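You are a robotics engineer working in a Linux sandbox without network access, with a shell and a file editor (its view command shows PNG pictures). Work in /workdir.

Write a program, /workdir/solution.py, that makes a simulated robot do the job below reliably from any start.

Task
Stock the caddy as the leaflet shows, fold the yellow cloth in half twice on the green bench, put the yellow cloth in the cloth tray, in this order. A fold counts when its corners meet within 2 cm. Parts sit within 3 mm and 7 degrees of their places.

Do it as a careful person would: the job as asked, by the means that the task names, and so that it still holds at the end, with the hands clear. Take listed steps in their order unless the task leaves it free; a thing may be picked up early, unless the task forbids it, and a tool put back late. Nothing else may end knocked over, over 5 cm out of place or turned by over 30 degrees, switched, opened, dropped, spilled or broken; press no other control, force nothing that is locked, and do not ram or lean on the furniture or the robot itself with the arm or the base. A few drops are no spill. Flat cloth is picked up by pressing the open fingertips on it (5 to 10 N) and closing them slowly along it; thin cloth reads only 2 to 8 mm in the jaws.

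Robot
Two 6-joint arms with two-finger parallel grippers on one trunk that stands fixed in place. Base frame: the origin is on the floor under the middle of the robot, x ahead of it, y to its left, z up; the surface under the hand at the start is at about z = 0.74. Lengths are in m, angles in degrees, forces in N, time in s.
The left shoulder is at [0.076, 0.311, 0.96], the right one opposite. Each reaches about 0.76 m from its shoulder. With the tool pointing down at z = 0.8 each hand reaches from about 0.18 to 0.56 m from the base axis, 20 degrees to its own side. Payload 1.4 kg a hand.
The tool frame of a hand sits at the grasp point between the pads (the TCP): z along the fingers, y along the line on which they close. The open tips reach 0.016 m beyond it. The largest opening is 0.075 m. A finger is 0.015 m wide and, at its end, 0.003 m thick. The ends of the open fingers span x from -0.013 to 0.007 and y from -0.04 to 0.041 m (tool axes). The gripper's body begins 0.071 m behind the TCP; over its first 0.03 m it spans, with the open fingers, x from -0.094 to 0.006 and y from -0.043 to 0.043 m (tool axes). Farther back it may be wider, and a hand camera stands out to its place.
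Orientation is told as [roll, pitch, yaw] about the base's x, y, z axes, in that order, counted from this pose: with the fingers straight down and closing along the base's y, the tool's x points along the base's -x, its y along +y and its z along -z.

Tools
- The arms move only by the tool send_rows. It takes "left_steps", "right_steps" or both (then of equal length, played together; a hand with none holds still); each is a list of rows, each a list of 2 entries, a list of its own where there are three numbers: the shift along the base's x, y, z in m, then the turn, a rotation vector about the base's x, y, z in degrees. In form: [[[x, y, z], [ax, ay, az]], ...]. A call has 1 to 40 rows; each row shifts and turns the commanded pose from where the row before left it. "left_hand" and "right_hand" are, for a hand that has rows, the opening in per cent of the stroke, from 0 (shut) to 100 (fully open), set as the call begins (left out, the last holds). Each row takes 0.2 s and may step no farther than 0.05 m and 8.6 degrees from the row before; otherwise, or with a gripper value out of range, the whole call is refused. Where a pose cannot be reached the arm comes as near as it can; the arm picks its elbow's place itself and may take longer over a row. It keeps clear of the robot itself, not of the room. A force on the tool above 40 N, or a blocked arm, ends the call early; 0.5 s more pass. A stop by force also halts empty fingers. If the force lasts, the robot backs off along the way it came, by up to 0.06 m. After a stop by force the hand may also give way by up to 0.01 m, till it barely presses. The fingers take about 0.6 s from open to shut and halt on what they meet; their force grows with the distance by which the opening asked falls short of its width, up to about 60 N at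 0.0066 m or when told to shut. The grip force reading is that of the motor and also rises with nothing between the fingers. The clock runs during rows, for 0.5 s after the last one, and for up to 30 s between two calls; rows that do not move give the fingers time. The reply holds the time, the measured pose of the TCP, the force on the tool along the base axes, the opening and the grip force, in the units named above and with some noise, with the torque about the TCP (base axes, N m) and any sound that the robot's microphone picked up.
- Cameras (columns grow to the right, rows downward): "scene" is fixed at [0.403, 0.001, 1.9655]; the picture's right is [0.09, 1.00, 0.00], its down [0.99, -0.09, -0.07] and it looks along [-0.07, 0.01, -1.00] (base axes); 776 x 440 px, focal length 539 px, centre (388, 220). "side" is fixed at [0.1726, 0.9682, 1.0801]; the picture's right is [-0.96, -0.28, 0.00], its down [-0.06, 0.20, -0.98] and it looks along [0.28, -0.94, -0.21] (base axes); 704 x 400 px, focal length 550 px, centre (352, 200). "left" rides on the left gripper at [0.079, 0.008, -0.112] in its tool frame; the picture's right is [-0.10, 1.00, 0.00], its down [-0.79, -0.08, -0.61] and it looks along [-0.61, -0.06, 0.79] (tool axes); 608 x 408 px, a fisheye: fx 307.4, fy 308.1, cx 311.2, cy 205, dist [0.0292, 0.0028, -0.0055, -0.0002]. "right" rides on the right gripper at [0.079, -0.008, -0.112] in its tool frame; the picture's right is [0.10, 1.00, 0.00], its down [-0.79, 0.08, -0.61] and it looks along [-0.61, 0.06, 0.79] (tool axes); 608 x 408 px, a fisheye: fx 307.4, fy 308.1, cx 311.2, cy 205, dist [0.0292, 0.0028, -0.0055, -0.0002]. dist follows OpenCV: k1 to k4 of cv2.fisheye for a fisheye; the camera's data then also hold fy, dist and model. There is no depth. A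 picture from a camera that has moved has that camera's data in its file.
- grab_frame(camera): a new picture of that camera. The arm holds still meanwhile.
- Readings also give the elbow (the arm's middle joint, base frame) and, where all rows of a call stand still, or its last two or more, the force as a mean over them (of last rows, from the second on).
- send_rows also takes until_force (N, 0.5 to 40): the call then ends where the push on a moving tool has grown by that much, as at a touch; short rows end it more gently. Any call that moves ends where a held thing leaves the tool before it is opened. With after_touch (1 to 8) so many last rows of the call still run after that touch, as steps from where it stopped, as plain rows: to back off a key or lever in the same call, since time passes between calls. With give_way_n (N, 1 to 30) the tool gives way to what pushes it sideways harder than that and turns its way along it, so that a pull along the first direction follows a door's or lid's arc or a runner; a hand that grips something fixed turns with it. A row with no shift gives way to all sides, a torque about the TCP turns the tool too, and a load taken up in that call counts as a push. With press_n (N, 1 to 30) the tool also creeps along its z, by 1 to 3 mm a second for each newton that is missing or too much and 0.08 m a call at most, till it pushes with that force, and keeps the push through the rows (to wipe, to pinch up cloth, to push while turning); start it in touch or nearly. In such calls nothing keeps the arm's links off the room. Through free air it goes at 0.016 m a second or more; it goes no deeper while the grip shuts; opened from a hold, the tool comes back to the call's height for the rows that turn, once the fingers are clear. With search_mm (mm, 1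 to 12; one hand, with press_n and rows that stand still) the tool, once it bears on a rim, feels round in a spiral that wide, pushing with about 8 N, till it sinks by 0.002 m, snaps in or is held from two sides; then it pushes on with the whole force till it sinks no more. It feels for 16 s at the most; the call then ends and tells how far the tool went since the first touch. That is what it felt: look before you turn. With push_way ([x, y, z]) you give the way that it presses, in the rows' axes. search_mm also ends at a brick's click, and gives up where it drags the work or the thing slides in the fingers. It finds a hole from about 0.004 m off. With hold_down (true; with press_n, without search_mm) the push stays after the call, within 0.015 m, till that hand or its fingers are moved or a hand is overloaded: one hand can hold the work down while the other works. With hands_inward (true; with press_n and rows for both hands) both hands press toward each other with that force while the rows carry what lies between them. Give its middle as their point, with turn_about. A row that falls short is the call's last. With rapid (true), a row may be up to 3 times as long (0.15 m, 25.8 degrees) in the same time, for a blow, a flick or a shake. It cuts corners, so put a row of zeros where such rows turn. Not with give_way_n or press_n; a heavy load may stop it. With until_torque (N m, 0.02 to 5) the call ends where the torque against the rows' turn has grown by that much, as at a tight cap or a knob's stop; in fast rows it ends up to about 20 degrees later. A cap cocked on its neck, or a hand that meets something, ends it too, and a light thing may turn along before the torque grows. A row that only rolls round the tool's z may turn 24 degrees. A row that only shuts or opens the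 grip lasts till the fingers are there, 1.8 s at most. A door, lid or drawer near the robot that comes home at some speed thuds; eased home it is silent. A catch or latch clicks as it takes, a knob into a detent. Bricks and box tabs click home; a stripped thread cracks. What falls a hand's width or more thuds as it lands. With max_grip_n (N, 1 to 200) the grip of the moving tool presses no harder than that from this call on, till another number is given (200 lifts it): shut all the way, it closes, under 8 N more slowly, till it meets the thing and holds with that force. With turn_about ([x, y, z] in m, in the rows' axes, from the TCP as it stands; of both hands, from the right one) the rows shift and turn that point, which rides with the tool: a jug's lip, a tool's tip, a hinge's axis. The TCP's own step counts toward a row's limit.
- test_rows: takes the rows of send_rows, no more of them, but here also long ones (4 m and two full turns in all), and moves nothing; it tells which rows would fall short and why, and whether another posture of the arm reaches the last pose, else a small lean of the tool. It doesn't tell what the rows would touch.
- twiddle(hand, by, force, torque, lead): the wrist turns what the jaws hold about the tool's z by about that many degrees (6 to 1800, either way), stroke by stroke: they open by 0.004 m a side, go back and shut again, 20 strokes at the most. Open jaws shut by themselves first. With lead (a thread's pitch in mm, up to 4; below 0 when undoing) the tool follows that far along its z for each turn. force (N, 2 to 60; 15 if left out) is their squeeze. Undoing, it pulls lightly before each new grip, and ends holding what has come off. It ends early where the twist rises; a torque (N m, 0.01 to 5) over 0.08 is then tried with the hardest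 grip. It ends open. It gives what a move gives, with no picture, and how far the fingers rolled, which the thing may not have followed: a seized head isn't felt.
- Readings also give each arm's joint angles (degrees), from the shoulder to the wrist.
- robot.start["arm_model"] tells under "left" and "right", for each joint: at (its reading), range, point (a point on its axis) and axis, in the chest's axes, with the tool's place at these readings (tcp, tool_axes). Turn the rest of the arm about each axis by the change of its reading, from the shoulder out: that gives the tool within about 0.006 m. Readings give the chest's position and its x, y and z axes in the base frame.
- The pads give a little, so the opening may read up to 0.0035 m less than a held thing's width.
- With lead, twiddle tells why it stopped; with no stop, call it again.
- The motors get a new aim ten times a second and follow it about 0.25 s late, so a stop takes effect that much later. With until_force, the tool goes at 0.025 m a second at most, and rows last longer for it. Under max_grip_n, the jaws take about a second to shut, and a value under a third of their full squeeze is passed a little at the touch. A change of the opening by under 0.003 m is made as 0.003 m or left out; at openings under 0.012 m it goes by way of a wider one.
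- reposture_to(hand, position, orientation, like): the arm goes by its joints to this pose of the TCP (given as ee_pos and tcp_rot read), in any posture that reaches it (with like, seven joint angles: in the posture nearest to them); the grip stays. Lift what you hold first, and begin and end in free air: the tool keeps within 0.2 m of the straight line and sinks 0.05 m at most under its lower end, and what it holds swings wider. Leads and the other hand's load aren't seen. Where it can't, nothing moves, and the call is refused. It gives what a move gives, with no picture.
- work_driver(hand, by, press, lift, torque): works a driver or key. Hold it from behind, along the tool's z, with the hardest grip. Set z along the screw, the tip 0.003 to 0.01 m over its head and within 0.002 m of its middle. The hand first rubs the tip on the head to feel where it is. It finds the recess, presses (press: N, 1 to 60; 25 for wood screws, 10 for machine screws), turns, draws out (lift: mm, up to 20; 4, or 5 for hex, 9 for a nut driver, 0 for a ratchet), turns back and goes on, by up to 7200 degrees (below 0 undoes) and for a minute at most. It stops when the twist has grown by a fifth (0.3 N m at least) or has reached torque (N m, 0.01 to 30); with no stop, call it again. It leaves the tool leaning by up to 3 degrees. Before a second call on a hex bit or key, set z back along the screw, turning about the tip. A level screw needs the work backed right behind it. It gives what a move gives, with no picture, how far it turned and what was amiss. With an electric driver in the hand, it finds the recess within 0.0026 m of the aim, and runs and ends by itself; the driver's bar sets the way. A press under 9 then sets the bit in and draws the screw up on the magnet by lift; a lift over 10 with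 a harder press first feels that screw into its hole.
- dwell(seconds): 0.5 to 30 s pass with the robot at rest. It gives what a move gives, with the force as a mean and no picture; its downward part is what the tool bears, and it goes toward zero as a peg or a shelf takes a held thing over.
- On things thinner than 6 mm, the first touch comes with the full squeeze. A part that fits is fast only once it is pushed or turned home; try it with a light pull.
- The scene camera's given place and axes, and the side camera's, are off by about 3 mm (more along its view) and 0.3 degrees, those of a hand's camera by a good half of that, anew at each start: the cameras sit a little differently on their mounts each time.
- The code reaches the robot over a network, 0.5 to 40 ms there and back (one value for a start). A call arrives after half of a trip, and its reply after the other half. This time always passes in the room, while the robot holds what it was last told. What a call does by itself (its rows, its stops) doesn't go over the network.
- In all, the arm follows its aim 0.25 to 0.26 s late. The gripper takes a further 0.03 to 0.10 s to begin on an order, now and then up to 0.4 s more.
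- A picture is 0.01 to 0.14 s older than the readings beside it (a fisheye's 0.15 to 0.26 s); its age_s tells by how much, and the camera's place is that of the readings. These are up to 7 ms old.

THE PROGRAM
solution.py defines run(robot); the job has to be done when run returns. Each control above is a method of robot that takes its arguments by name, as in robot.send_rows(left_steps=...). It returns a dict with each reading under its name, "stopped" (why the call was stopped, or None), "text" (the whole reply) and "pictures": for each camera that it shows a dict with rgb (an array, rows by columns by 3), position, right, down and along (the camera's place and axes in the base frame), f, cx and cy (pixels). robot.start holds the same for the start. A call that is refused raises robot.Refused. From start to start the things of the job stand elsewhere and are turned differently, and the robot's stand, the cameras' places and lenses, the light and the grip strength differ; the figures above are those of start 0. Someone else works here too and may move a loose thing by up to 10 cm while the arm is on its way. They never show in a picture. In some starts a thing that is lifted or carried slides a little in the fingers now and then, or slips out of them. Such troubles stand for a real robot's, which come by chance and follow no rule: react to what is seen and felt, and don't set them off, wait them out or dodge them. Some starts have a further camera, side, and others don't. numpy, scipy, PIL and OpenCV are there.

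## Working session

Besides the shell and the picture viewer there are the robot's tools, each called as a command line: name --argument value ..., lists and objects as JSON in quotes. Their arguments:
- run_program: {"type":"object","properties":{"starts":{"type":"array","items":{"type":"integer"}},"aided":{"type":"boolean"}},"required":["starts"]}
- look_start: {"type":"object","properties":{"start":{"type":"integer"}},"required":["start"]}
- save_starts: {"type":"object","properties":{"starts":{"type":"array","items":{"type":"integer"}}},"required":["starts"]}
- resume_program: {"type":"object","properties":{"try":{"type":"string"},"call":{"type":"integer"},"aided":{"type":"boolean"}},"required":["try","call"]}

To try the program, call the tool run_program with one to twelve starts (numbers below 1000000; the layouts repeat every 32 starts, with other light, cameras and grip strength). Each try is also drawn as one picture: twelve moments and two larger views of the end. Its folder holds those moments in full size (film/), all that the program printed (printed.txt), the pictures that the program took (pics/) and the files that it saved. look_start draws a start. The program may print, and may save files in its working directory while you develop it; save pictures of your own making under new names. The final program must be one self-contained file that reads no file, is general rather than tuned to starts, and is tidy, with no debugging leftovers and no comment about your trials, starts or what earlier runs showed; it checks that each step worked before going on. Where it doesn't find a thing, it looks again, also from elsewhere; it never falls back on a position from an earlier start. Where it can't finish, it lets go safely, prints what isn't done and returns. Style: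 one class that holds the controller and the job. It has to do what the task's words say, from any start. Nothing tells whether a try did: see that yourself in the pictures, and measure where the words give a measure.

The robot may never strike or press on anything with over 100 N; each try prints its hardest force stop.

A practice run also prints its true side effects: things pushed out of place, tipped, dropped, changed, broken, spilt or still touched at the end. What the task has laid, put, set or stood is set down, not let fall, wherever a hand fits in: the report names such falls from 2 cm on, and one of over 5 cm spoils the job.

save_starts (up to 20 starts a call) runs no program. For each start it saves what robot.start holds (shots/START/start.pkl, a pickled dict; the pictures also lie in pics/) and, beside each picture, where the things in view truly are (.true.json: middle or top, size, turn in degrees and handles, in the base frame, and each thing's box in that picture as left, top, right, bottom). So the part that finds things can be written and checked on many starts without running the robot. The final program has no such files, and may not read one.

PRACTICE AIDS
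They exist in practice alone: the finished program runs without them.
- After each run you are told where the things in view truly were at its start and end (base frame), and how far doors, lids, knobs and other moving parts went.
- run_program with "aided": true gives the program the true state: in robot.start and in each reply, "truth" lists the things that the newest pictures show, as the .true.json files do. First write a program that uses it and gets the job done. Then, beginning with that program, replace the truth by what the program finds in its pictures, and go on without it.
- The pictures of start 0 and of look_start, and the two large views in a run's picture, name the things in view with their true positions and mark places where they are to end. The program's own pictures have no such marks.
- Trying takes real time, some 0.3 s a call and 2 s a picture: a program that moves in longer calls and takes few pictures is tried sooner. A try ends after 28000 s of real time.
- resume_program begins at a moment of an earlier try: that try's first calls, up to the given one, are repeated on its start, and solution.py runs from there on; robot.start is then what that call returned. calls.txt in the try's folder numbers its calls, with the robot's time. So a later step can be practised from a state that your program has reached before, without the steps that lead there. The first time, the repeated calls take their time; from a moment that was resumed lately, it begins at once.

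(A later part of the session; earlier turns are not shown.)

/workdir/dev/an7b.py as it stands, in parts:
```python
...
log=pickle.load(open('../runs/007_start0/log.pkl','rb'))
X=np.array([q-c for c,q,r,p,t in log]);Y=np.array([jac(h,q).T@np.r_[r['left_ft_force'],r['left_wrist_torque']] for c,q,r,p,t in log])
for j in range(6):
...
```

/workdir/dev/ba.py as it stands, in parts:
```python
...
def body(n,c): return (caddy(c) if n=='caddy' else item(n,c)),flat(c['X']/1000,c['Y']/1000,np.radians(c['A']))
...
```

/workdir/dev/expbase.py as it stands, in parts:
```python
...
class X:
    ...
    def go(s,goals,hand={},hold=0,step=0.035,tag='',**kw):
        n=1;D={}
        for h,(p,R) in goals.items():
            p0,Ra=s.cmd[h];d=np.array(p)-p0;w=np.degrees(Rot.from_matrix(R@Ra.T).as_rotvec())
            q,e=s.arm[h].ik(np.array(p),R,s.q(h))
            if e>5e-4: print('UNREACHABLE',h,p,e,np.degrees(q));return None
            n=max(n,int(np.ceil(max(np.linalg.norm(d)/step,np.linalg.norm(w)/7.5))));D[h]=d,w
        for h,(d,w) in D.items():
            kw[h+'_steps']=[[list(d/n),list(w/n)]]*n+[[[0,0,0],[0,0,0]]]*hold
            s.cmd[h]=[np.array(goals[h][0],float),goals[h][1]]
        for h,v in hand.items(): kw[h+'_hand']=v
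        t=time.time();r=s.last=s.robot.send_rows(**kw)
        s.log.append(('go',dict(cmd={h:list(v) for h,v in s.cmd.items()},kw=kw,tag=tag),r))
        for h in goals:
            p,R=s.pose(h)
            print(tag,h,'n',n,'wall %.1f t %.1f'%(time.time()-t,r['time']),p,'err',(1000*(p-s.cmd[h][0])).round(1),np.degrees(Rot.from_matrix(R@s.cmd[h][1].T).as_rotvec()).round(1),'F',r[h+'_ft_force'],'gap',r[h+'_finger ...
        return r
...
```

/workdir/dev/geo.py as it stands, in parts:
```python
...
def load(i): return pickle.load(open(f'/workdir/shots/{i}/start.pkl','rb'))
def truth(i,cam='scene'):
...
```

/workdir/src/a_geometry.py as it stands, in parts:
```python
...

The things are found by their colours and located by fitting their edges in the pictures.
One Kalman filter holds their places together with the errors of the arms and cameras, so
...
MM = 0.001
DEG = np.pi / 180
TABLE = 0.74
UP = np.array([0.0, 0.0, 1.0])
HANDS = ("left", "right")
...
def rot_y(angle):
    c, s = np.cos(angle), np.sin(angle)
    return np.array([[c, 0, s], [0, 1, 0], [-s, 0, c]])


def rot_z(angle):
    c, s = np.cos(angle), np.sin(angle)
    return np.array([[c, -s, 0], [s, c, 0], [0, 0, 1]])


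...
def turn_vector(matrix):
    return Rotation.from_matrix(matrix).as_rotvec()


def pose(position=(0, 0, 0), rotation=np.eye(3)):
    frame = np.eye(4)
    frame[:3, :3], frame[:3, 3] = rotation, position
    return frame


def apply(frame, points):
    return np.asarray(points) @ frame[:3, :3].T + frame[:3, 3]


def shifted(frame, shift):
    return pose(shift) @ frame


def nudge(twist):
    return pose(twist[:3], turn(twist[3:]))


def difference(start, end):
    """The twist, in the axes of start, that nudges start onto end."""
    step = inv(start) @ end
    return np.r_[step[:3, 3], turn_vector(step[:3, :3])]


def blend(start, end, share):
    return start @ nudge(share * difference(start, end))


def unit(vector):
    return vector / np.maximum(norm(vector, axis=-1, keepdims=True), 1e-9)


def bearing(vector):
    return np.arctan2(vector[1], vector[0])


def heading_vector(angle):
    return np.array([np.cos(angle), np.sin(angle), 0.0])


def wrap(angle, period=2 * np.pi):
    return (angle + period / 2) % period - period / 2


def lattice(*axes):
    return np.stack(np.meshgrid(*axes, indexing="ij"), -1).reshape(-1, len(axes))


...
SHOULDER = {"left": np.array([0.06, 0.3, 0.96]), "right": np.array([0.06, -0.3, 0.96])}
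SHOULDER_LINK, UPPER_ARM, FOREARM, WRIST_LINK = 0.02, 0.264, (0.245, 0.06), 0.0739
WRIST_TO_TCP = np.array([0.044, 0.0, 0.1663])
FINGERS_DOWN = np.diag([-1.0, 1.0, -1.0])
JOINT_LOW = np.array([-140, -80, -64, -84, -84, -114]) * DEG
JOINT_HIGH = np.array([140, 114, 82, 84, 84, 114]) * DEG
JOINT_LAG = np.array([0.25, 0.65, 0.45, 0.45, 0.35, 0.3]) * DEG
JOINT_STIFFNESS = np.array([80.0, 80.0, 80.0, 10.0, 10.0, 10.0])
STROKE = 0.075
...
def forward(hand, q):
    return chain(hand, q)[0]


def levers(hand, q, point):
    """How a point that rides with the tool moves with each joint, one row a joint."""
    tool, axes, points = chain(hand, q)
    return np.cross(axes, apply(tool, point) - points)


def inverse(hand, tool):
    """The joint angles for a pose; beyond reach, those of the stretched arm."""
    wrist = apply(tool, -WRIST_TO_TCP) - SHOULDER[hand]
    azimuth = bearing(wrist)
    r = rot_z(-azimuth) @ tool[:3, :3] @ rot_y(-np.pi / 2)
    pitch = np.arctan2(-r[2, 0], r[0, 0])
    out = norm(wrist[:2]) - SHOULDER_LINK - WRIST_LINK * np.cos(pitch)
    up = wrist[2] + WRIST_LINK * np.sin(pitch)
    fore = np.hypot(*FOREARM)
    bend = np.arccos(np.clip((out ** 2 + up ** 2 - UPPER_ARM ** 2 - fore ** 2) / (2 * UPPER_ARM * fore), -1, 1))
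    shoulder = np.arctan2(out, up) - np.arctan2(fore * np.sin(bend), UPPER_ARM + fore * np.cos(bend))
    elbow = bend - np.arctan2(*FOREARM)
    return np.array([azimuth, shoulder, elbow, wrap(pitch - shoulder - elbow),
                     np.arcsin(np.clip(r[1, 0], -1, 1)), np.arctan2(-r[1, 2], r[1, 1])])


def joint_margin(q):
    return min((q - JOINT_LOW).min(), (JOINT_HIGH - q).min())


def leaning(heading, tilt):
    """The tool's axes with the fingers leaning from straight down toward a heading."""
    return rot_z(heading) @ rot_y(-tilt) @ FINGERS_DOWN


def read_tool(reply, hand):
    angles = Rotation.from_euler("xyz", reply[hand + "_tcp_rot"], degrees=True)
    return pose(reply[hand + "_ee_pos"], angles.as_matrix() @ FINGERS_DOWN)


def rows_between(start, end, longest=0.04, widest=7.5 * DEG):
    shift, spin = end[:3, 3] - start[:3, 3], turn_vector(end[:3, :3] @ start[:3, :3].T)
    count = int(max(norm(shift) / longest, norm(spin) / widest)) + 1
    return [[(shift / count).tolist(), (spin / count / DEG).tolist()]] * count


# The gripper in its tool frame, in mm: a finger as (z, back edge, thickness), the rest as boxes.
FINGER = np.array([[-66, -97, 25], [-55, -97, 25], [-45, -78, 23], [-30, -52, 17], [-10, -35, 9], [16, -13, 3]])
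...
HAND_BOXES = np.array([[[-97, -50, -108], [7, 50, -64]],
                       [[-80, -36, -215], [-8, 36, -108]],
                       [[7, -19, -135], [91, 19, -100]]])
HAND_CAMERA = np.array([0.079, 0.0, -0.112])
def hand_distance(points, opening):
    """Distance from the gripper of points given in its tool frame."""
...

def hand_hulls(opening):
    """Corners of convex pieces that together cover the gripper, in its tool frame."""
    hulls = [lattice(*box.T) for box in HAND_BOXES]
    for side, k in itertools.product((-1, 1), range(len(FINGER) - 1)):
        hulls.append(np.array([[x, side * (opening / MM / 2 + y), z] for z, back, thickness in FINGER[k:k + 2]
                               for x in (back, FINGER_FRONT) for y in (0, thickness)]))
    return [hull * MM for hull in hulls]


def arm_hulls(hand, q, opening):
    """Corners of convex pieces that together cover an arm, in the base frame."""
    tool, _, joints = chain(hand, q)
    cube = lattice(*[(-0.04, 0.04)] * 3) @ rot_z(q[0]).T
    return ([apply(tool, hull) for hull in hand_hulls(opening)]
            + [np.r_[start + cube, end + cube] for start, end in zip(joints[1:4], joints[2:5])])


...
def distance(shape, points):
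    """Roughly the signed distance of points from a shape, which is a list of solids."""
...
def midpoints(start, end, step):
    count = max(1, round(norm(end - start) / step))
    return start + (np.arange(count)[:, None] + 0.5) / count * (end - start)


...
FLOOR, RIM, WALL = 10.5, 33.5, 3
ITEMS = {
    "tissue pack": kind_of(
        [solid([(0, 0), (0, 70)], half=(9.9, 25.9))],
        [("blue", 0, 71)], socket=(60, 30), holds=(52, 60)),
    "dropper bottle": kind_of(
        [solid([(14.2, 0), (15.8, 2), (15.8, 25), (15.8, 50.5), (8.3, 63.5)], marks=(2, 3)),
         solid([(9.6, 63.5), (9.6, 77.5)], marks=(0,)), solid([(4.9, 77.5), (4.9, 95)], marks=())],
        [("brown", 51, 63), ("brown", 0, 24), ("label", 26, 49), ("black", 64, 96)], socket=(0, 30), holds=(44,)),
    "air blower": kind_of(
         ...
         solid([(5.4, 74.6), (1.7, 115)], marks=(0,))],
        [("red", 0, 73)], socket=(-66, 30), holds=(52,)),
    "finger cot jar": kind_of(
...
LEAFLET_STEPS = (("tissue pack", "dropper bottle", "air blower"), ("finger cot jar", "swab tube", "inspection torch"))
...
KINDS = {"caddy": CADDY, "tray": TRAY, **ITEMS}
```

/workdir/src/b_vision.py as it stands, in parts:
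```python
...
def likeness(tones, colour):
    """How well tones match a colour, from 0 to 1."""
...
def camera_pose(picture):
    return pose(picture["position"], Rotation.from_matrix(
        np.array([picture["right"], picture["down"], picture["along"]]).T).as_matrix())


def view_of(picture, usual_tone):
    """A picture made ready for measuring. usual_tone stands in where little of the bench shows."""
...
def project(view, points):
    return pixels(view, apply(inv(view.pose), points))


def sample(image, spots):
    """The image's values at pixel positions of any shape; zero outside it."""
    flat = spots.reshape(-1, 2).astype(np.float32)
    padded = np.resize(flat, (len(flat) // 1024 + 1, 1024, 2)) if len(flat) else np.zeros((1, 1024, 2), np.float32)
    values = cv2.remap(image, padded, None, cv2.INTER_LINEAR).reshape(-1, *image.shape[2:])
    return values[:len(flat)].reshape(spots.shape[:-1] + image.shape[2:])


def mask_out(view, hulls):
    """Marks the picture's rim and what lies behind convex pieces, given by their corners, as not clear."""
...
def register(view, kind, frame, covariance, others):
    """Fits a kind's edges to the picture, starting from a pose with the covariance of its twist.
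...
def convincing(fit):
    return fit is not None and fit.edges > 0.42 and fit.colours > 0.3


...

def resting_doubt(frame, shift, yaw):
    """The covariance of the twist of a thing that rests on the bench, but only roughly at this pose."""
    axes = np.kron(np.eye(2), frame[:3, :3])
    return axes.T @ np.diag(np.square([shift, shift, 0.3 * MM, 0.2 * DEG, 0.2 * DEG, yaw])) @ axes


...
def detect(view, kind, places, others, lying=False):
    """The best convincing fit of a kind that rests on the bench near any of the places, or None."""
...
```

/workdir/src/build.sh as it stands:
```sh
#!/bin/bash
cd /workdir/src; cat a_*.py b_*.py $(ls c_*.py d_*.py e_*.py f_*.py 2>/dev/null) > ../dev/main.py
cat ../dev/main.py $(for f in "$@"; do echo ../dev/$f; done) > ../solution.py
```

```bash
cd /workdir/src; python3 - <<'E'
s=open('a_geometry.py').read()
a=s.index('def inverse(');b=s.index('def joint_margin')
s=s[:a]+'''def inverse(hand, tool):
    """The joint angles for a pose; out of reach, those of a pose near it with a joint at its limit."""
    wrist = apply(tool, -WRIST_TO_TCP) - SHOULDER[hand]
    azimuth = bearing(wrist)
    r = rot_z(-azimuth) @ tool[:3, :3] @ rot_y(-np.pi / 2)
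    pitch = np.arctan2(-r[2, 0], r[0, 0])
    out = norm(wrist[:2]) - SHOULDER_LINK - WRIST_LINK * np.cos(pitch)
    up = wrist[2] + WRIST_LINK * np.sin(pitch)
    fore, crook = np.hypot(*FOREARM), np.arctan2(*FOREARM)
    bend = np.arccos(np.clip((out ** 2 + up ** 2 - UPPER_ARM ** 2 - fore ** 2) / (2 * UPPER_ARM * fore), -1, 1))
    elbow = np.clip(bend - crook, JOINT_LOW[2], JOINT_HIGH[2])
    shoulder = np.arctan2(out, up) - np.arctan2(fore * np.sin(elbow + crook), UPPER_ARM + fore * np.cos(elbow + crook))
    return np.clip([azimuth, shoulder, elbow, wrap(pitch - shoulder - elbow), np.arcsin(np.clip(r[1, 0], -1, 1)),
                    np.arctan2(-r[1, 2], r[1, 1])], JOINT_LOW, JOINT_HIGH)


'''+s[b:]
a=s.index('def rows_between(');b=s.index('# The gripper in its tool frame')
s=s[:a]+'''def row_between(start, end):
    return np.array([end[:3, 3] - start[:3, 3], turn_vector(end[:3, :3] @ start[:3, :3].T) / DEG])


def straight(hand, start, end, count=None):
    """Joint angles along the straight way between two poses."""
    count = count or int(norm(end[:3, 3] - start[:3, 3]) / 0.03) + 1
    return [inverse(hand, blend(start, end, k / count)) for k in range(1, count + 1)]


'''+s[b:]
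s=s.replace('''def hand_hulls(''','''def body_margin(hand, tool):
    """How far the hand's camera and fingers stay outside the zone round the robot's own body."""
    margins = []
    for point, keep_off in ((apply(tool, HAND_CAMERA), 0.0), (tool[:3, 3], -0.02)):
        margins += [max(point[0] - 0.195, point[2] - 0.935) - keep_off,
                    norm(point[:2] - SHOULDER[hand][:2]) - 0.115, norm(point[:2]) - 0.17]
    return min(margins)


def hand_hulls(''')
s=s.replace('holds=(44,)','holds=(47,)').replace('holds=(52,)','holds=(49, 54)').replace("JOINT_LOW = np.array([-140, -80, -64,","JOINT_LOW = np.array([-140, -80, -66,")
open('a_geometry.py','w').write(s)
s=open('b_vision.py').read()
s+='''

def table_map(view, layer, height=TABLE, cell=4 * MM):
    """A layer of the picture laid out on a level plane, and the place of each of its cells."""
    xs, ys = np.arange(0.1, 1.1, cell), np.arange(-0.85, 0.85, cell)
    places = lattice(xs, ys, [height]).reshape(len(xs), len(ys), 3)
    return sample(layer.astype(np.float32), project(view, places)), places


def largest_patch(mask):
    count, labels, stats, _ = cv2.connectedComponentsWithStats(mask.astype(np.uint8))
    return labels == 1 + stats[1:, cv2.CC_STAT_AREA].argmax() if count > 1 else np.zeros(mask.shape, bool)


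def find_leaflet(view, others):
    """The four corners of the leaflet that leans back behind the work, foot first, or None."""
    paper, places = table_map(view, likeness(view.tones, "white") * view.clear)
    paper = (paper > 0.3) & (places[..., 0] > 0.56)
    for kind, frame in others:
        paper &= (abs(apply(inv(frame), places)[..., :2]) > kind.half + 0.012).any(-1)
    paper = largest_patch(cv2.morphologyEx(paper.astype(np.uint8), cv2.MORPH_CLOSE, np.ones((5, 5), np.uint8)))
    if paper.sum() < 300:
        return None
    hull = cv2.approxPolyDP(cv2.convexHull(places[paper][:, :2].astype(np.float32)), 0.008, True)[:, 0]
    sides = [(a, b) for a, b in zip(hull, np.roll(hull, -1, 0)) if a[1] - b[1] > abs(a[0] - b[0])]
    if not sides:
        return None
    foot = np.c_[np.array(max(sides, key=lambda side: side[0][1] - side[1][1])), [TABLE] * 2]
    return np.r_[foot, foot + 0.125 * np.cross(UP, unit(foot[1] - foot[0])) + 0.265 * UP]
'''
open('b_vision.py','w').write(s)
E
cat > c_core.py <<'E'


# ---------------------------------------------------------------- the job

# Standard deviations of an arm's errors: joint offsets, play, sag for each m of lever,
# what wanders with the posture, and the twist of the camera on its mount.
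ARM_DOUBT = np.array([[1.6 * DEG] * 6, [0.15 * DEG] * 5 + [0.4 * DEG], [0.01 * DEG] + [2.5 * DEG] * 2 + [6 * DEG] * 3,
                      [0.2 * DEG] * 6, [1.5 * MM] * 3 + [0.2 * DEG] * 3])
USUAL_PLAY = np.array([0.25, 0.1, 0.15, 0.15, 0.2, 0.3]) * DEG
SCENE_DOUBT = np.array([3 * MM, 3 * MM, 6 * MM] + [0.3 * DEG] * 3)
HAND_WEIGHT_AT = np.array([-0.035, 0.0, -0.1])
STILL = [[0.0] * 3] * 2


class Job:
    """Moves the arms, keeps track of the things, and does the steps of the job.

    A step that goes wrong raises RuntimeError; the loop round it looks again and tries anew.
    """

    def __init__(self, robot):
        self.robot = robot
        sizes = {"scene": 6, **dict.fromkeys(HANDS, ARM_DOUBT.size), **dict.fromkeys(KINDS, 6)}
        ends = np.cumsum(list(sizes.values()))
        self.slot = {name: slice(end - size, end) for (name, size), end in zip(sizes.items(), ends)}
        self.errors = np.zeros(ends[-1])
        self.doubt = np.diag(np.r_[SCENE_DOUBT, ARM_DOUBT.ravel(), ARM_DOUBT.ravel(), np.zeros(6 * len(KINDS))] ** 2)
        pictures = robot.start["pictures"]
        self.scene_pose = camera_pose(pictures["scene"])
        self.tone = dict.fromkeys(("scene", *HANDS), np.array([-0.2, -0.18, 4.6], np.float32))
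        self.arms, self.things, self.leaflet, self.view = {}, {}, None, None
        for hand in HANDS:
            tool = read_tool(robot.start, hand)
            q = inverse(hand, tool)
            self.arms[hand] = Bag(q=q, aim=tool, way=np.zeros(6), slack=np.zeros(6), opening=STROKE,
                                  mount=inv(tool) @ camera_pose(pictures[hand]))
            self.errors[self.slot[hand]].reshape(5, 6)[1] = USUAL_PLAY
            self.note_joints(hand, q)

    # ---- where things are

    def link_error(self, hand, errors, slack, lever):
        offset, play, sag, wander, _ = errors[self.slot[hand]].reshape(5, 6)
        return offset - play * slack + sag * lever + wander

    def joints(self, hand, errors=None):
        """The true joint angles of an arm."""
        arm = self.arms[hand]
        return arm.q + self.link_error(hand, self.errors if errors is None else errors, arm.slack, arm.lever)

    def frame(self, name, errors=None):
        """The true pose of a hand's tool or of a thing; None is the base."""
        errors = self.errors if errors is None else errors
        if name is None:
            return np.eye(4)
        if name in HANDS:
            return forward(name, self.joints(name, errors))
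        thing = self.things[name]
        return self.frame(thing.parent, errors) @ thing.local @ nudge(errors[self.slot[name]])

    def eye(self, camera, errors=None):
        errors = self.errors if errors is None else errors
        mounted = self.scene_pose if camera == "scene" else self.frame(camera, errors) @ self.arms[camera].mount
        return mounted @ nudge(errors[self.slot[camera]][-6:])

    def sensitivity(self, function, *names):
        """How the pose that function makes of the errors twists with each one that bears on the names."""
        columns, names = set(), list(names)
        for name in filter(None, names):
            columns.update(range(len(self.errors))[self.slot[name]])
            names += [self.things[name].parent] if name in self.things else []
        now, matrix = function(self.errors), np.zeros((6, len(self.errors)))
        for column in columns:
            step = inv(now) @ function(self.errors + 1e-6 * (np.arange(len(self.errors)) == column))
            matrix[:, column] = step[[0, 1, 2, 2, 0, 1], [3, 3, 3, 1, 2, 0]] / 1e-6
        return matrix

    def enter(self, name, parent, frame, doubt):
        """Starts afresh on a thing that is at about this pose."""
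        slot = self.slot[name]
        self.things[name] = Bag(parent=parent, local=inv(self.frame(parent)) @ frame)
        self.errors[slot] = self.doubt[slot] = self.doubt[:, slot] = 0
        self.doubt[slot, slot] = doubt

    def attach(self, name, parent):
        """From now on the thing rides with a hand or the caddy, or with None stands on the bench."""
        def local(errors):
            return inv(self.frame(parent, errors)) @ self.frame(name, errors)

        change = np.eye(len(self.errors))
        change[self.slot[name]] = self.sensitivity(local, name, parent)
        self.things[name] = Bag(parent=parent, local=local(self.errors))
        self.errors[self.slot[name]] = 0
        self.doubt = change @ self.doubt @ change.T

    def loosen(self, name, doubt):
        self.doubt[self.slot[name], self.slot[name]] += doubt

    def bodies(self, *but):
        return [(KINDS[name], self.frame(name)) for name in self.things if name not in but]

    def children(self, parent):
        return [name for name, thing in self.things.items() if thing.parent == parent]

    # ---- looking

    def measure(self, camera, name, extra=None):
        """Fits a thing to the newest picture and, if that convinces, learns from it.

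        extra is further doubt about the thing's pose, which is kept only if the fit convinces.
        """
        def relative(errors):
            return inv(self.eye(camera, errors)) @ self.frame(name, errors)

        kind, view, frame = KINDS[name], self.view, self.frame(name)
        view.pose = self.eye(camera)
        middle = project(view, apply(frame, kind.middle))
        if norm(middle - view.centre) > 420:
            return None
        extra = np.zeros((6, 6)) if extra is None else extra
        matrix = self.sensitivity(relative, camera, name)
        sight = apply(inv(frame), view.pose[:3, 3]) - kind.middle
        blur = 0.3 * norm(sight) / view.focal[0]
        flaw = np.diag([blur ** 2] * 3 + [(blur / kind.reach) ** 2] * 3)
        flaw[:3, :3] += np.outer(sight, sight) * (blur / kind.reach) ** 2 * 4
        prior = matrix @ self.doubt @ matrix.T + extra + flaw
        fit = register(view, kind, frame, prior, self.bodies(name))
        if convincing(fit) and fit.surprise < 6:
            self.loosen(name, extra)
            gain = self.doubt @ matrix.T @ inv(prior)
            linear = relative(self.errors) @ nudge(fit.twist)
            self.errors += gain @ fit.twist
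            self.errors += gain @ (difference(relative(self.errors), linear) - flaw @ inv(prior) @ fit.twist)
            self.doubt -= gain @ (prior - fit.covariance) @ gain.T
            self.doubt = (self.doubt + self.doubt.T) / 2
            view.seen[name], view.pose = fit, self.eye(camera)
        return fit

    def look(self, camera):
        """Takes a picture and measures the known things in it. Gives the names of those seen."""
        picture = self.robot.grab_frame(camera=camera)["pictures"][camera]
        if camera in HANDS:
            self.note_joints(camera, inverse(camera, camera_pose(picture) @ inv(self.arms[camera].mount)))
        view = self.view = view_of(picture, self.tone[camera])
        self.tone[camera], view.pose, view.seen, view.camera = view.tone, self.eye(camera), {}, camera
        hulls = [] if self.leaflet is None else [self.leaflet]
        for hand, arm in self.arms.items():
            if hand == camera:
                own = hand_hulls(arm.gap)
                hulls += [apply(self.frame(hand), hull) for hull in own[:1] + own[len(HAND_BOXES):]]
            else:
                hulls += arm_hulls(hand, self.joints(hand), arm.gap)
        mask_out(view, hulls)
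        for name in KINDS:
            if name in self.things and self.things[name].parent in HANDS:
                self.measure_held(camera, name)
            elif name in self.things:
                self.measure(camera, name, resting_doubt(self.frame(name), 0.25 * MM, 0.1 * DEG, tipping=0))
        return set(view.seen)

    def measure_held(self, camera, name):
        """Measures a thing in the fingers, allowing for ever larger slides until a fit convinces."""
        if camera != self.things[name].parent:
            return
        closing = self.frame(name)[:3, :3].T @ self.frame(camera)[:3, 1]
        grip = apply(inv(self.frame(name)), self.frame(camera)[:3, 3])
        pivoting = np.r_[np.cross(grip, closing), closing]
        for slide, swing in ((0.5 * MM, 0.7 * DEG), (4 * MM, 4 * DEG), (8 * MM, 10 * DEG)):
            extra = np.diag(np.square([0.3 * slide] * 2 + [slide] + [0.2 * swing] * 3))
            self.measure(camera, name, extra + np.outer(pivoting, pivoting) * swing ** 2)
            if name in self.view.seen:
                return

    def find(self, name, near=None, lying=False):
        """Searches the newest picture for a thing on the bench, everywhere or round a place."""
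        step = (8 if name in ("caddy", "tray") else 5) * MM
        if near is not None:
            places = near[:2] + lattice(*[np.arange(-0.14, 0.14, step)] * 2)
        else:
            places = lattice(np.arange(0.18, 0.82, step), np.arange(-0.78 if name == "tray" else -0.2, 0.75, step))
        fit = detect(self.view, KINDS[name], places, self.bodies(name, *self.children(name)), lying)
        if fit is not None:
            yaw = 0 if KINDS[name].round and not lying else 5 * DEG
            self.enter(name, None, fit.pose, resting_doubt(fit.pose, 10 * MM, yaw))
            self.measure(self.view.camera, name)
        return fit is not None

    # ---- moving

    def note_joints(self, hand, q, turned_at=None):
        """Takes in a new reading of the motors; turned_at is where each one last set out in its present way."""
        arm, wander = self.arms[hand], self.slot[hand].start + 18 + np.arange(6)
        play = np.maximum(self.errors[self.slot[hand]][6:12], 0.1 * DEG)
        since, slack = turned_at or (arm.q, arm.slack)
        kept = np.exp(-norm(q - arm.q) / (30 * DEG))
        self.errors[wander] *= kept
        self.doubt[wander] *= kept
        self.doubt[:, wander] *= kept
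        self.doubt[wander, wander] += (1 - kept ** 2) * ARM_DOUBT[3] ** 2 + (0.05 * DEG) ** 2
        arm.q, arm.slack = q, np.clip(slack + (q - since) / play, -1, 1)
        arm.lever = -levers(hand, q, HAND_WEIGHT_AT)[:, 2]
        arm.gap = getattr(arm, "gap", STROKE)

    def note_reply(self, reply, turned_at=None):
        for hand, arm in self.arms.items():
            self.note_joints(hand, inverse(hand, read_tool(reply, hand)), (turned_at or {}).get(hand))
            arm.gap, arm.force = reply[hand + "_finger_gap"], np.array(reply[hand + "_ft_force"])

    def take_aim(self, hand):
        """Makes the commanded pose, which is unknown at first and after a stop, the present one."""
        arm = self.arms[hand]
        arm.aim = forward(hand, arm.q)
        angles = Rotation.from_matrix(arm.aim[:3, :3] @ FINGERS_DOWN).as_euler("xyz", degrees=True)
        try:
            self.note_reply(self.robot.reposture_to(hand=hand, position=arm.aim[:3, 3].tolist(), orientation=angles.tolist()))
        except self.robot.Refused:
            pass

    def send(self, rows, turned_at=None, **options):
        """Plays rows, given for each hand. A call that ends early is a setback."""
        for first in range(0, len(next(iter(rows.values()))), 40):
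            reply = self.robot.send_rows(**{hand + "_steps": steps[first:first + 40] for hand, steps in rows.items()},
                                         **options)
            trouble = reply["stopped"] or next((line for line in reply["text"].split("\n") if "out of reach" in line), None)
            if trouble:
                self.note_reply(reply)
                for hand in rows:
                    self.take_aim(hand)
                raise RuntimeError(trouble)
        self.note_reply(reply, turned_at)

    def follow(self, paths, pace=0.04, push=None, settle=1):
        """Moves the hands together through equally many true joint angles, by at most pace in a row.

        The commands lead the joints by their friction and play. push is a force, and the point
        in the tool's frame where it acts, that the hands are to bear on something at the end.
        """
        aims, turned_at = {}, {}
        for hand, path in paths.items():
            arm, before = self.arms[hand], self.joints(hand)
            since, slack, aims[hand] = arm.q.copy(), arm.slack.copy(), [arm.aim]
            for q in path:
                way = np.clip(arm.way + (q - before) / (0.08 * DEG), -1, 1)
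                motors = q - self.link_error(hand, self.errors, way, -levers(hand, q, HAND_WEIGHT_AT)[:, 2])
                turning = (way * arm.way < 0) & (q is not path[0])
                since[turning], slack[turning] = (before - q + motors)[turning], arm.way[turning]
                arm.way, before = way, q
                lead = JOINT_LAG * way
                if push is not None and q is path[-1]:
                    lead = lead + levers(hand, q, push[1]) @ push[0] / JOINT_STIFFNESS
                aims[hand].append(forward(hand, motors + lead))
            arm.aim, turned_at[hand] = aims[hand][-1], (since, slack)
        rows = {hand: [] for hand in paths}
        for k in range(len(next(iter(paths.values())))):
            steps = {hand: row_between(aims[hand][k], aims[hand][k + 1]) for hand in paths}
            count = int(max(max(norm(shift) / pace, norm(spin) / 8) for shift, spin in steps.values())) + 1
            for hand, step in steps.items():
                rows[hand] += [(step / count).tolist()] * count
        self.send({hand: steps + [STILL] * settle for hand, steps in rows.items()}, turned_at)

    def move(self, goals, **options):
        """Moves the hands straight to true poses."""
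        count = int(max(norm(goal[:3, 3] - self.frame(hand)[:3, 3]) for hand, goal in goals.items()) / 0.03) + 1
        self.follow({hand: straight(hand, self.frame(hand), goal, count) for hand, goal in goals.items()}, **options)

    def grip(self, openings, force=200, rows=2):
        for hand, opening in openings.items():
            self.arms[hand].opening = min(opening, STROKE)
        self.send({hand: [STILL] * rows for hand in openings}, max_grip_n=force,
                  **{hand + "_hand": 100 * self.arms[hand].opening / STROKE for hand in openings})

    def obstacles(self, *but):
        """Points on everything that stands on the bench."""
        points = [apply(self.frame(name), KINDS[name].points) for name, thing in self.things.items()
                  if name not in but and thing.parent not in HANDS]
        if self.leaflet is not None:
            points += [midpoints(low, high, 0.02) for low, high in
                       zip(np.linspace(*self.leaflet[:2], 22), np.linspace(*self.leaflet[2:], 22))]
        return np.concatenate(points + [np.zeros((1, 3))])

    def room(self, hand, tool, obstacles):
        """The clearance of a hand, and of what it carries, at a pose."""
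        near = obstacles[norm(obstacles - tool[:3, 3], axis=1) < 0.22]
        gaps = [hand_distance(apply(inv(tool), near), self.arms[hand].gap).min(initial=1)]
        for name in self.children(hand):
            carried = tool @ inv(self.frame(hand)) @ self.frame(name)
            gaps.append(distance(KINDS[name].shape, apply(inv(carried), near)).min(initial=1))
        return min(gaps)

    def way_to(self, hand, goal):
        """Joint angles up from here, across as low as is clear of the things, and down to the goal."""
        start, obstacles, best = self.frame(hand), self.obstacles(), None
        for height in np.arange(min(start[2, 3], goal[2, 3]), 1.06, 0.02):
            ends = [shifted(end, max(height - end[2, 3], 0) * UP) for end in (start, goal)]
            first, last = (inverse(hand, end) for end in ends)
            across = np.linspace(first, last, int(abs(last - first).max() / (5 * DEG)) + 2)
            tools = [forward(hand, q) for q in across]
            spare = min(min(self.room(hand, tool, obstacles) - 0.022, body_margin(hand, tool) + 0.005) for tool in tools)
            if best is None or spare > best[0]:
                best = spare, (straight(hand, start, ends[0]) * (height > start[2, 3]) + list(across[1:])
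                               + straight(hand, ends[1], goal) * (height > goal[2, 3]))
            if spare > 0:
                break
        return best[1]

    def travel(self, goals):
        """Takes the hands to true poses over everything that stands in between."""
        paths = {hand: self.way_to(hand, goal) for hand, goal in goals.items()}
        count = max(len(path) for path in paths.values())
        self.follow({hand: path + [path[-1].copy() for _ in range(count - len(path))] for hand, path in paths.items()})

    def park(self, *hands):
        """Draws the hands back beside the shoulders, out of the scene camera's way."""
        headings = {"left": 80 * DEG, "right": -80 * DEG}
        self.travel({hand: pose(SHOULDER[hand] + 0.27 * heading_vector(headings[hand]) + 0.04 * UP,
                                leaning(headings[hand], 15 * DEG)) for hand in hands})

    def peer(self, hand, place, side=0.0):
        """Looks at a place on the bench from above, with the fingers beyond it and out of the way."""
        toward = place - SHOULDER[hand]
        heading = bearing(toward) + side
        reach = np.clip(norm(toward[:2]) + 0.06, 0.3, 0.55)
        position = SHOULDER[hand] + reach * heading_vector(heading) - 0.02 * UP
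        self.travel({hand: pose(position, leaning(heading, np.interp(reach, (0.4, 0.55), (10, 35)) * DEG))})
        return self.look(hand)
E
python3 - <<'E'
s=open('/workdir/src/b_vision.py').read()
s=s.replace('''def resting_doubt(frame, shift, yaw):''','''def resting_doubt(frame, shift, yaw, tipping=0.2 * DEG):''').replace("[shift, shift, 0.3 * MM, 0.2 * DEG, 0.2 * DEG, yaw]","[shift, shift, 0.08 * tipping, tipping, tipping, yaw]")
open('/workdir/src/b_vision.py','w').write(s)
E
cat > d_caddy.py <<'E'

    # ---- finding the things

    def look_from_above(self):
        """Parks the arms and brings all that the scene camera shows up to date."""
        self.park(*HANDS)
        seen = self.look("scene")
        for name in KINDS:
            if name in self.things and name not in seen and self.things[name].parent is None:
                self.find(name, self.frame(name)[:3, 3]) or self.find(name)
            elif name not in self.things:
                self.find(name)
            if name == "tray" and self.leaflet is None:
                self.leaflet = find_leaflet(self.view, self.bodies())
                mask_out(self.view, [] if self.leaflet is None else [self.leaflet])

    def search_for(self, name):
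        """Finds a thing that is not where it was: from above, then with a hand from several sides."""
        hand = "right" if name == "tray" else "left"
        last = self.frame(name)[:3, 3] if name in self.things else None
        if name in ITEMS:
            self.things.pop(name, None)
        self.look_from_above()
        if name in self.view.seen:
            return
        places = [] if last is None else [(last, 0.0), (last, 0.35), (last, -0.35)]
        places += [(SHOULDER[hand] + reach * heading_vector(angle * DEG), 0.0)
                   for reach in (0.3, 0.5) for angle in (30, 0, -30)]
        for place, side in places:
            if name in self.peer(hand, place, side) or self.find(name) or name in ITEMS and self.find(name, lying=True):
                return
        raise RuntimeError(f"the {name} is nowhere to be seen")

    def confirm(self, hand, name):
        """Looks with a hand. True if the thing is where it was thought, False if it was found close by."""
        if name in self.look(hand):
            return True
        if self.find(name, self.frame(name)[:3, 3]):
            return False
        self.search_for(name)
        return False

    # ---- choosing how to hold an item

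    def socket(self, name):
        return self.frame("caddy") @ pose(np.r_[ITEMS[name].socket, FLOOR] * MM)

    @staticmethod
    def width(name, grasp):
        """An item's width between the fingers, which grasp it at this pose in its own frame."""
        kind = ITEMS[name]
        return 2 * (kind.half.max() if kind.round else abs(grasp[:2, 1]) @ kind.half)

    def strain(self, tool, opening, obstacles):
        """How awkward a pose of the left hand is; infinite if it is out of reach or too tight."""
        q = inverse("left", tool)
        margin = min(joint_margin(q), joint_margin(inverse("left", shifted(tool, 0.04 * UP))))
        if margin < 4 * DEG or body_margin("left", tool) < 0:
            return np.inf
        near = obstacles[norm(obstacles - tool[:3, 3], axis=1) < 0.2]
        room = hand_distance(apply(inv(tool), near), opening).min(initial=1)
        if room < 3 * MM:
            return np.inf
        eye = apply(tool, HAND_CAMERA)
        sight = np.linspace(eye, tool[:3, 3] - 0.03 * UP, 12)[:-2]
        blocked = norm(near[:, None] - sight, axis=2).min(initial=1) < 12 * MM
        return (10 * MM / room) ** 2 + (8 * DEG / margin) ** 2 + blocked + norm(q[4:]) ** 2 / 2

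    def best_placing(self, name, seat, grasp, obstacles):
        """The least strain with which a grasp sets an item on a seat, and the seat turned for that."""
        turns = np.arange(0, 360, 10 if ITEMS[name].round else 180) * DEG
        seats = [seat @ pose(rotation=rot_z(angle)) for angle in turns]
        strains = [self.strain(there @ grasp, self.width(name, grasp) + 8 * MM, obstacles) for there in seats]
        return min(strains), turns[np.argmin(strains)]

    def grasps(self, name):
        """Groups of grasps in an item's frame; those of a group hold it alike but for its symmetry."""
        kind = ITEMS[name]
        for hold, tilt in itertools.product(kind.holds, np.array([0, 10, 20, 28, 35, 42, 48, 54]) * DEG):
            for headings in [np.arange(0, 360, 10)] if kind.round else [(0, 180), (90, 270)]:
                group = [pose(hold * MM * UP, leaning(heading * DEG, tilt)) for heading in headings]
                if hand_distance(apply(inv(group[0]), kind.points), STROKE).min() > 2 * MM:
                    yield group, ((tilt - 12 * DEG) / (35 * DEG)) ** 2

    def plan(self, name, start, seat):
        """The least strain with which an item goes from start to seat in one grasp, and that grasp."""
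        at_start, at_seat = self.obstacles(name), self.obstacles(name, "caddy")
        best = Bag(strain=np.inf, grasp=None)
        for group, strain in self.grasps(name):
            if strain < best.strain:
                strain += self.best_placing(name, seat, group[0], at_seat)[0]
            if strain < best.strain:
                opening = self.width(name, group[0]) + 16 * MM
                strains = [strain + self.strain(start @ grasp, opening, at_start) for grasp in group]
                if min(strains) < best.strain:
                    best = Bag(strain=min(strains), grasp=group[np.argmin(strains)])
        return best
E
./build.sh; cd ../dev; cat > t_plan.py <<'E'
from main import *;import geo,time,sys
from types import SimpleNamespace as NS
TN={'caddy':'caddy','tray':'cloth tray','tissue pack':'blue tissue pack','dropper bottle':'dropper bottle','air blower':'red air blower','finger cot jar':'finger cot jar','swab tube':'swab tube','inspection torch':'purple inspection torch'}
def mk(i):
    s=geo.load(i);tr=geo.truth(i);j=Job(NS(start=s))
    for n in KINDS:
        T=tr[TN[n]];c=T.get('centre',T.get('top'));j.enter(n,None,pose((c[0],c[1],TABLE),rot_z(T['yaw']*DEG)),np.eye(6)*1e-8)
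    v=view_of(s['pictures']['scene'],j.tone['scene']);mask_out(v,[p for h in HANDS for p in arm_hulls(h,inverse(h,read_tool(s,h)),.075)])
    j.leaflet=find_leaflet(v,j.bodies());return j,v
if __name__=='__main__':
  for i in eval(sys.argv[1]):
    j,v=mk(i);t=time.time();out=''
    for step in LEAFLET_STEPS:
        todo=sorted(step,key=lambda n:-norm((j.socket(n)[:3,3]-SHOULDER['left'])[:2]))
        for n in todo:
            p=j.plan(n,j.frame(n),j.socket(n))
            out+=' | %s %5.1f t%2.0f'%(n[:3],p.strain,-1 if p.grasp is None else np.arccos(-p.grasp[2,2])/DEG)
            j.enter(n,'caddy',j.socket(n),np.eye(6)*1e-8)
    print('%2d %.1f'%(i,time.time()-t),out,None if j.leaflet is None else j.leaflet[:2,:2].round(2).tolist(),flush=True)
E
python3 t_plan.py "range(0,32,2)" > /tmp/a & python3 t_plan.py "range(1,32,2)" >/tmp/b; wait; sort -n /tmp/a /tmp/b
```

```text
 0 0.8  | air   0.4 t10 | dro   0.8 t20 | tis   1.0 t10 | ins   0.4 t20 | swa   0.4 t10 | fin   1.1 t10 [[0.66, 0.29], [0.62, -0.13]]
 1 0.7  | air   0.5 t10 | dro   0.7 t10 | tis   0.3 t20 | ins   0.5 t20 | swa   0.4 t20 | fin   2.2 t28 [[0.79, 0.52], [0.68, 0.11]]
 2 0.7  | tis   inf t-1 | air   0.5 t20 | dro   0.7 t20 | fin   0.5 t20 | ins   0.4 t20 | swa   0.4 t20 [[0.63, 0.33], [0.66, -0.09]]
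 3 0.7  | tis   0.5 t10 | air   0.2 t20 | dro   1.0 t20 | fin   0.8 t20 | ins   0.5 t20 | swa   0.6 t20 [[0.78, 0.5], [0.82, 0.07]]
 4 0.6  | tis   0.4 t20 | dro   0.5 t20 | air   0.4 t10 | fin   1.7 t28 | swa   0.6 t10 | ins   0.3 t20 [[0.64, 0.32], [0.75, -0.09]]
 5 0.5  | tis   1.4 t35 | dro   0.8 t20 | air   0.6 t20 | fin   3.1 t42 | swa   0.9 t35 | ins   0.8 t28 [[0.85, 0.22], [0.82, -0.2]]
 6 0.7  | tis   0.7 t28 | dro   0.5 t20 | air   0.3 t10 | fin   2.5 t28 | swa   0.5 t20 | ins   0.5 t20 [[0.75, 0.14], [0.81, -0.28]]
 7 0.6  | air   0.2 t20 | dro   0.9 t20 | tis   1.3 t10 | ins   1.5 t28 | swa   0.6 t28 | fin   2.1 t28 [[0.67, 0.37], [0.73, -0.05]]
 8 0.8  | tis   0.8 t10 | dro   0.8 t 0 | air   0.5 t10 | fin   0.5 t10 | swa   1.2 t10 | ins   0.7 t 0 [[0.72, 0.35], [0.66, -0.07]]
 9 0.6  | tis   0.8 t20 | dro   0.5 t20 | air   0.7 t20 | fin   0.4 t20 | swa   0.6 t10 | ins   0.4 t20 [[0.74, 0.33], [0.71, -0.09]]
10 0.4  | tis   1.6 t35 | dro   1.0 t28 | air   1.0 t28 | fin   4.2 t48 | swa   2.8 t48 | ins   inf t-1 [[0.89, 0.35], [0.77, -0.05]]
11 0.6  | tis   0.5 t10 | dro   0.5 t20 | air   0.3 t20 | fin   1.2 t20 | swa   0.8 t10 | ins   0.7 t10 [[0.7, 0.35], [0.7, -0.06]]
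12 0.5  | tis   1.0 t28 | dro   0.5 t20 | air   0.3 t20 | fin   4.5 t35 | swa   0.5 t20 | ins   0.5 t20 [[0.72, 0.33], [0.7, -0.1]]
13 0.9  | tis   1.5 t20 | dro   0.7 t20 | air   0.8 t10 | fin   0.7 t20 | swa   0.5 t20 | ins   0.5 t20 [[0.7, 0.21], [0.66, -0.21]]
14 0.7  | tis   1.6 t28 | dro   0.6 t20 | air   0.6 t20 | fin   0.5 t20 | swa   0.4 t10 | ins   0.4 t20 [[0.69, 0.38], [0.69, -0.04]]
15 0.5  | tis   1.1 t20 | dro   1.0 t20 | air   0.5 t20 | fin   1.9 t28 | swa   0.8 t28 | ins   0.7 t20 [[0.71, -0.17], [0.96, -0.72]]
16 0.6  | air   1.0 t28 | dro   1.1 t20 | tis   0.9 t20 | ins   0.5 t20 | swa   0.4 t20 | fin   1.2 t28 [[0.76, 0.21], [0.72, -0.2]]
17 0.6  | tis   inf t-1 | dro   0.4 t20 | air   0.3 t20 | fin   2.2 t28 | swa   0.4 t20 | ins   0.5 t20 [[0.76, 0.29], [0.72, -0.13]]
18 0.6  | tis   0.7 t28 | dro   0.9 t20 | air   0.3 t20 | fin   5.6 t35 | swa   0.4 t20 | ins   0.5 t20 [[0.78, 0.33], [0.71, -0.08]]
19 0.3  | air   2.0 t54 | dro   2.2 t48 | tis   inf t-1 | ins   1.0 t35 | swa   0.8 t35 | fin   1.4 t35 [[0.9, 0.39], [0.86, -0.03]]
20 0.4  | tis   0.6 t28 | dro   0.7 t28 | air   0.8 t28 | fin   3.1 t42 | swa   1.3 t42 | ins   4.1 t35 [[0.76, 0.26], [0.76, -0.16]]
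21 0.6  | tis   2.2 t35 | dro   0.6 t28 | air   0.3 t20 | fin   4.3 t54 | swa   0.6 t28 | ins   0.5 t20 [[0.8, 0.33], [0.78, -0.09]]
22 0.5  | tis   0.7 t35 | dro   0.5 t20 | air   0.3 t20 | fin   3.9 t42 | swa   0.4 t20 | ins   0.4 t20 [[0.73, 0.3], [0.71, -0.11]]
23 0.3  | tis   inf t-1 | dro   1.7 t48 | air   1.2 t42 | fin   1.0 t35 | swa   0.9 t35 | ins   0.6 t28 [[0.79, 0.26], [0.77, -0.16]]
24 0.5  | air   0.3 t20 | dro   1.0 t35 | tis   1.6 t20 | ins   0.4 t20 | swa   0.3 t20 | fin   2.2 t20 [[0.86, 0.3], [0.79, -0.11]]
25 0.9  | tis   1.1 t20 | dro   0.6 t20 | air   0.6 t20 | fin   1.2 t20 | swa   0.4 t10 | ins   0.8 t10 [[0.66, 0.56], [0.65, 0.14]]
26 0.7  | air   0.2 t20 | dro   0.9 t20 | tis   1.2 t10 | ins   0.4 t20 | swa   0.3 t20 | fin   1.2 t20 [[0.64, 0.42], [0.65, 0.0]]
27 0.6  | air   1.3 t28 | dro   0.5 t20 | tis   0.8 t10 | ins   0.6 t28 | swa   0.3 t20 | fin   1.8 t20 [[0.7, 0.31], [0.7, -0.11]]
28 0.6  | tis   0.7 t20 | dro   0.5 t20 | air   0.4 t20 | fin   2.0 t28 | swa   0.6 t20 | ins   0.3 t20 [[0.72, -0.15], [0.86, -0.59]]
29 0.7  | tis   1.0 t20 | dro   0.6 t20 | air   0.5 t20 | fin   1.2 t20 | swa   0.5 t20 | ins   0.4 t20 [[0.68, 0.44], [0.67, 0.02]]
30 0.5  | air   1.1 t28 | dro   0.5 t20 | tis   0.7 t10 | ins   0.9 t35 | swa   0.4 t20 | fin   2.2 t 0 [[0.72, 0.33], [0.74, -0.09]]
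31 0.6  | air   0.9 t10 | tis   0.9 t10 | dro   0.6 t20 | ins   0.4 t20 | fin   1.0 t20 | swa   0.5 t20 [[0.65, 0.31], [0.78, -0.07]]
```

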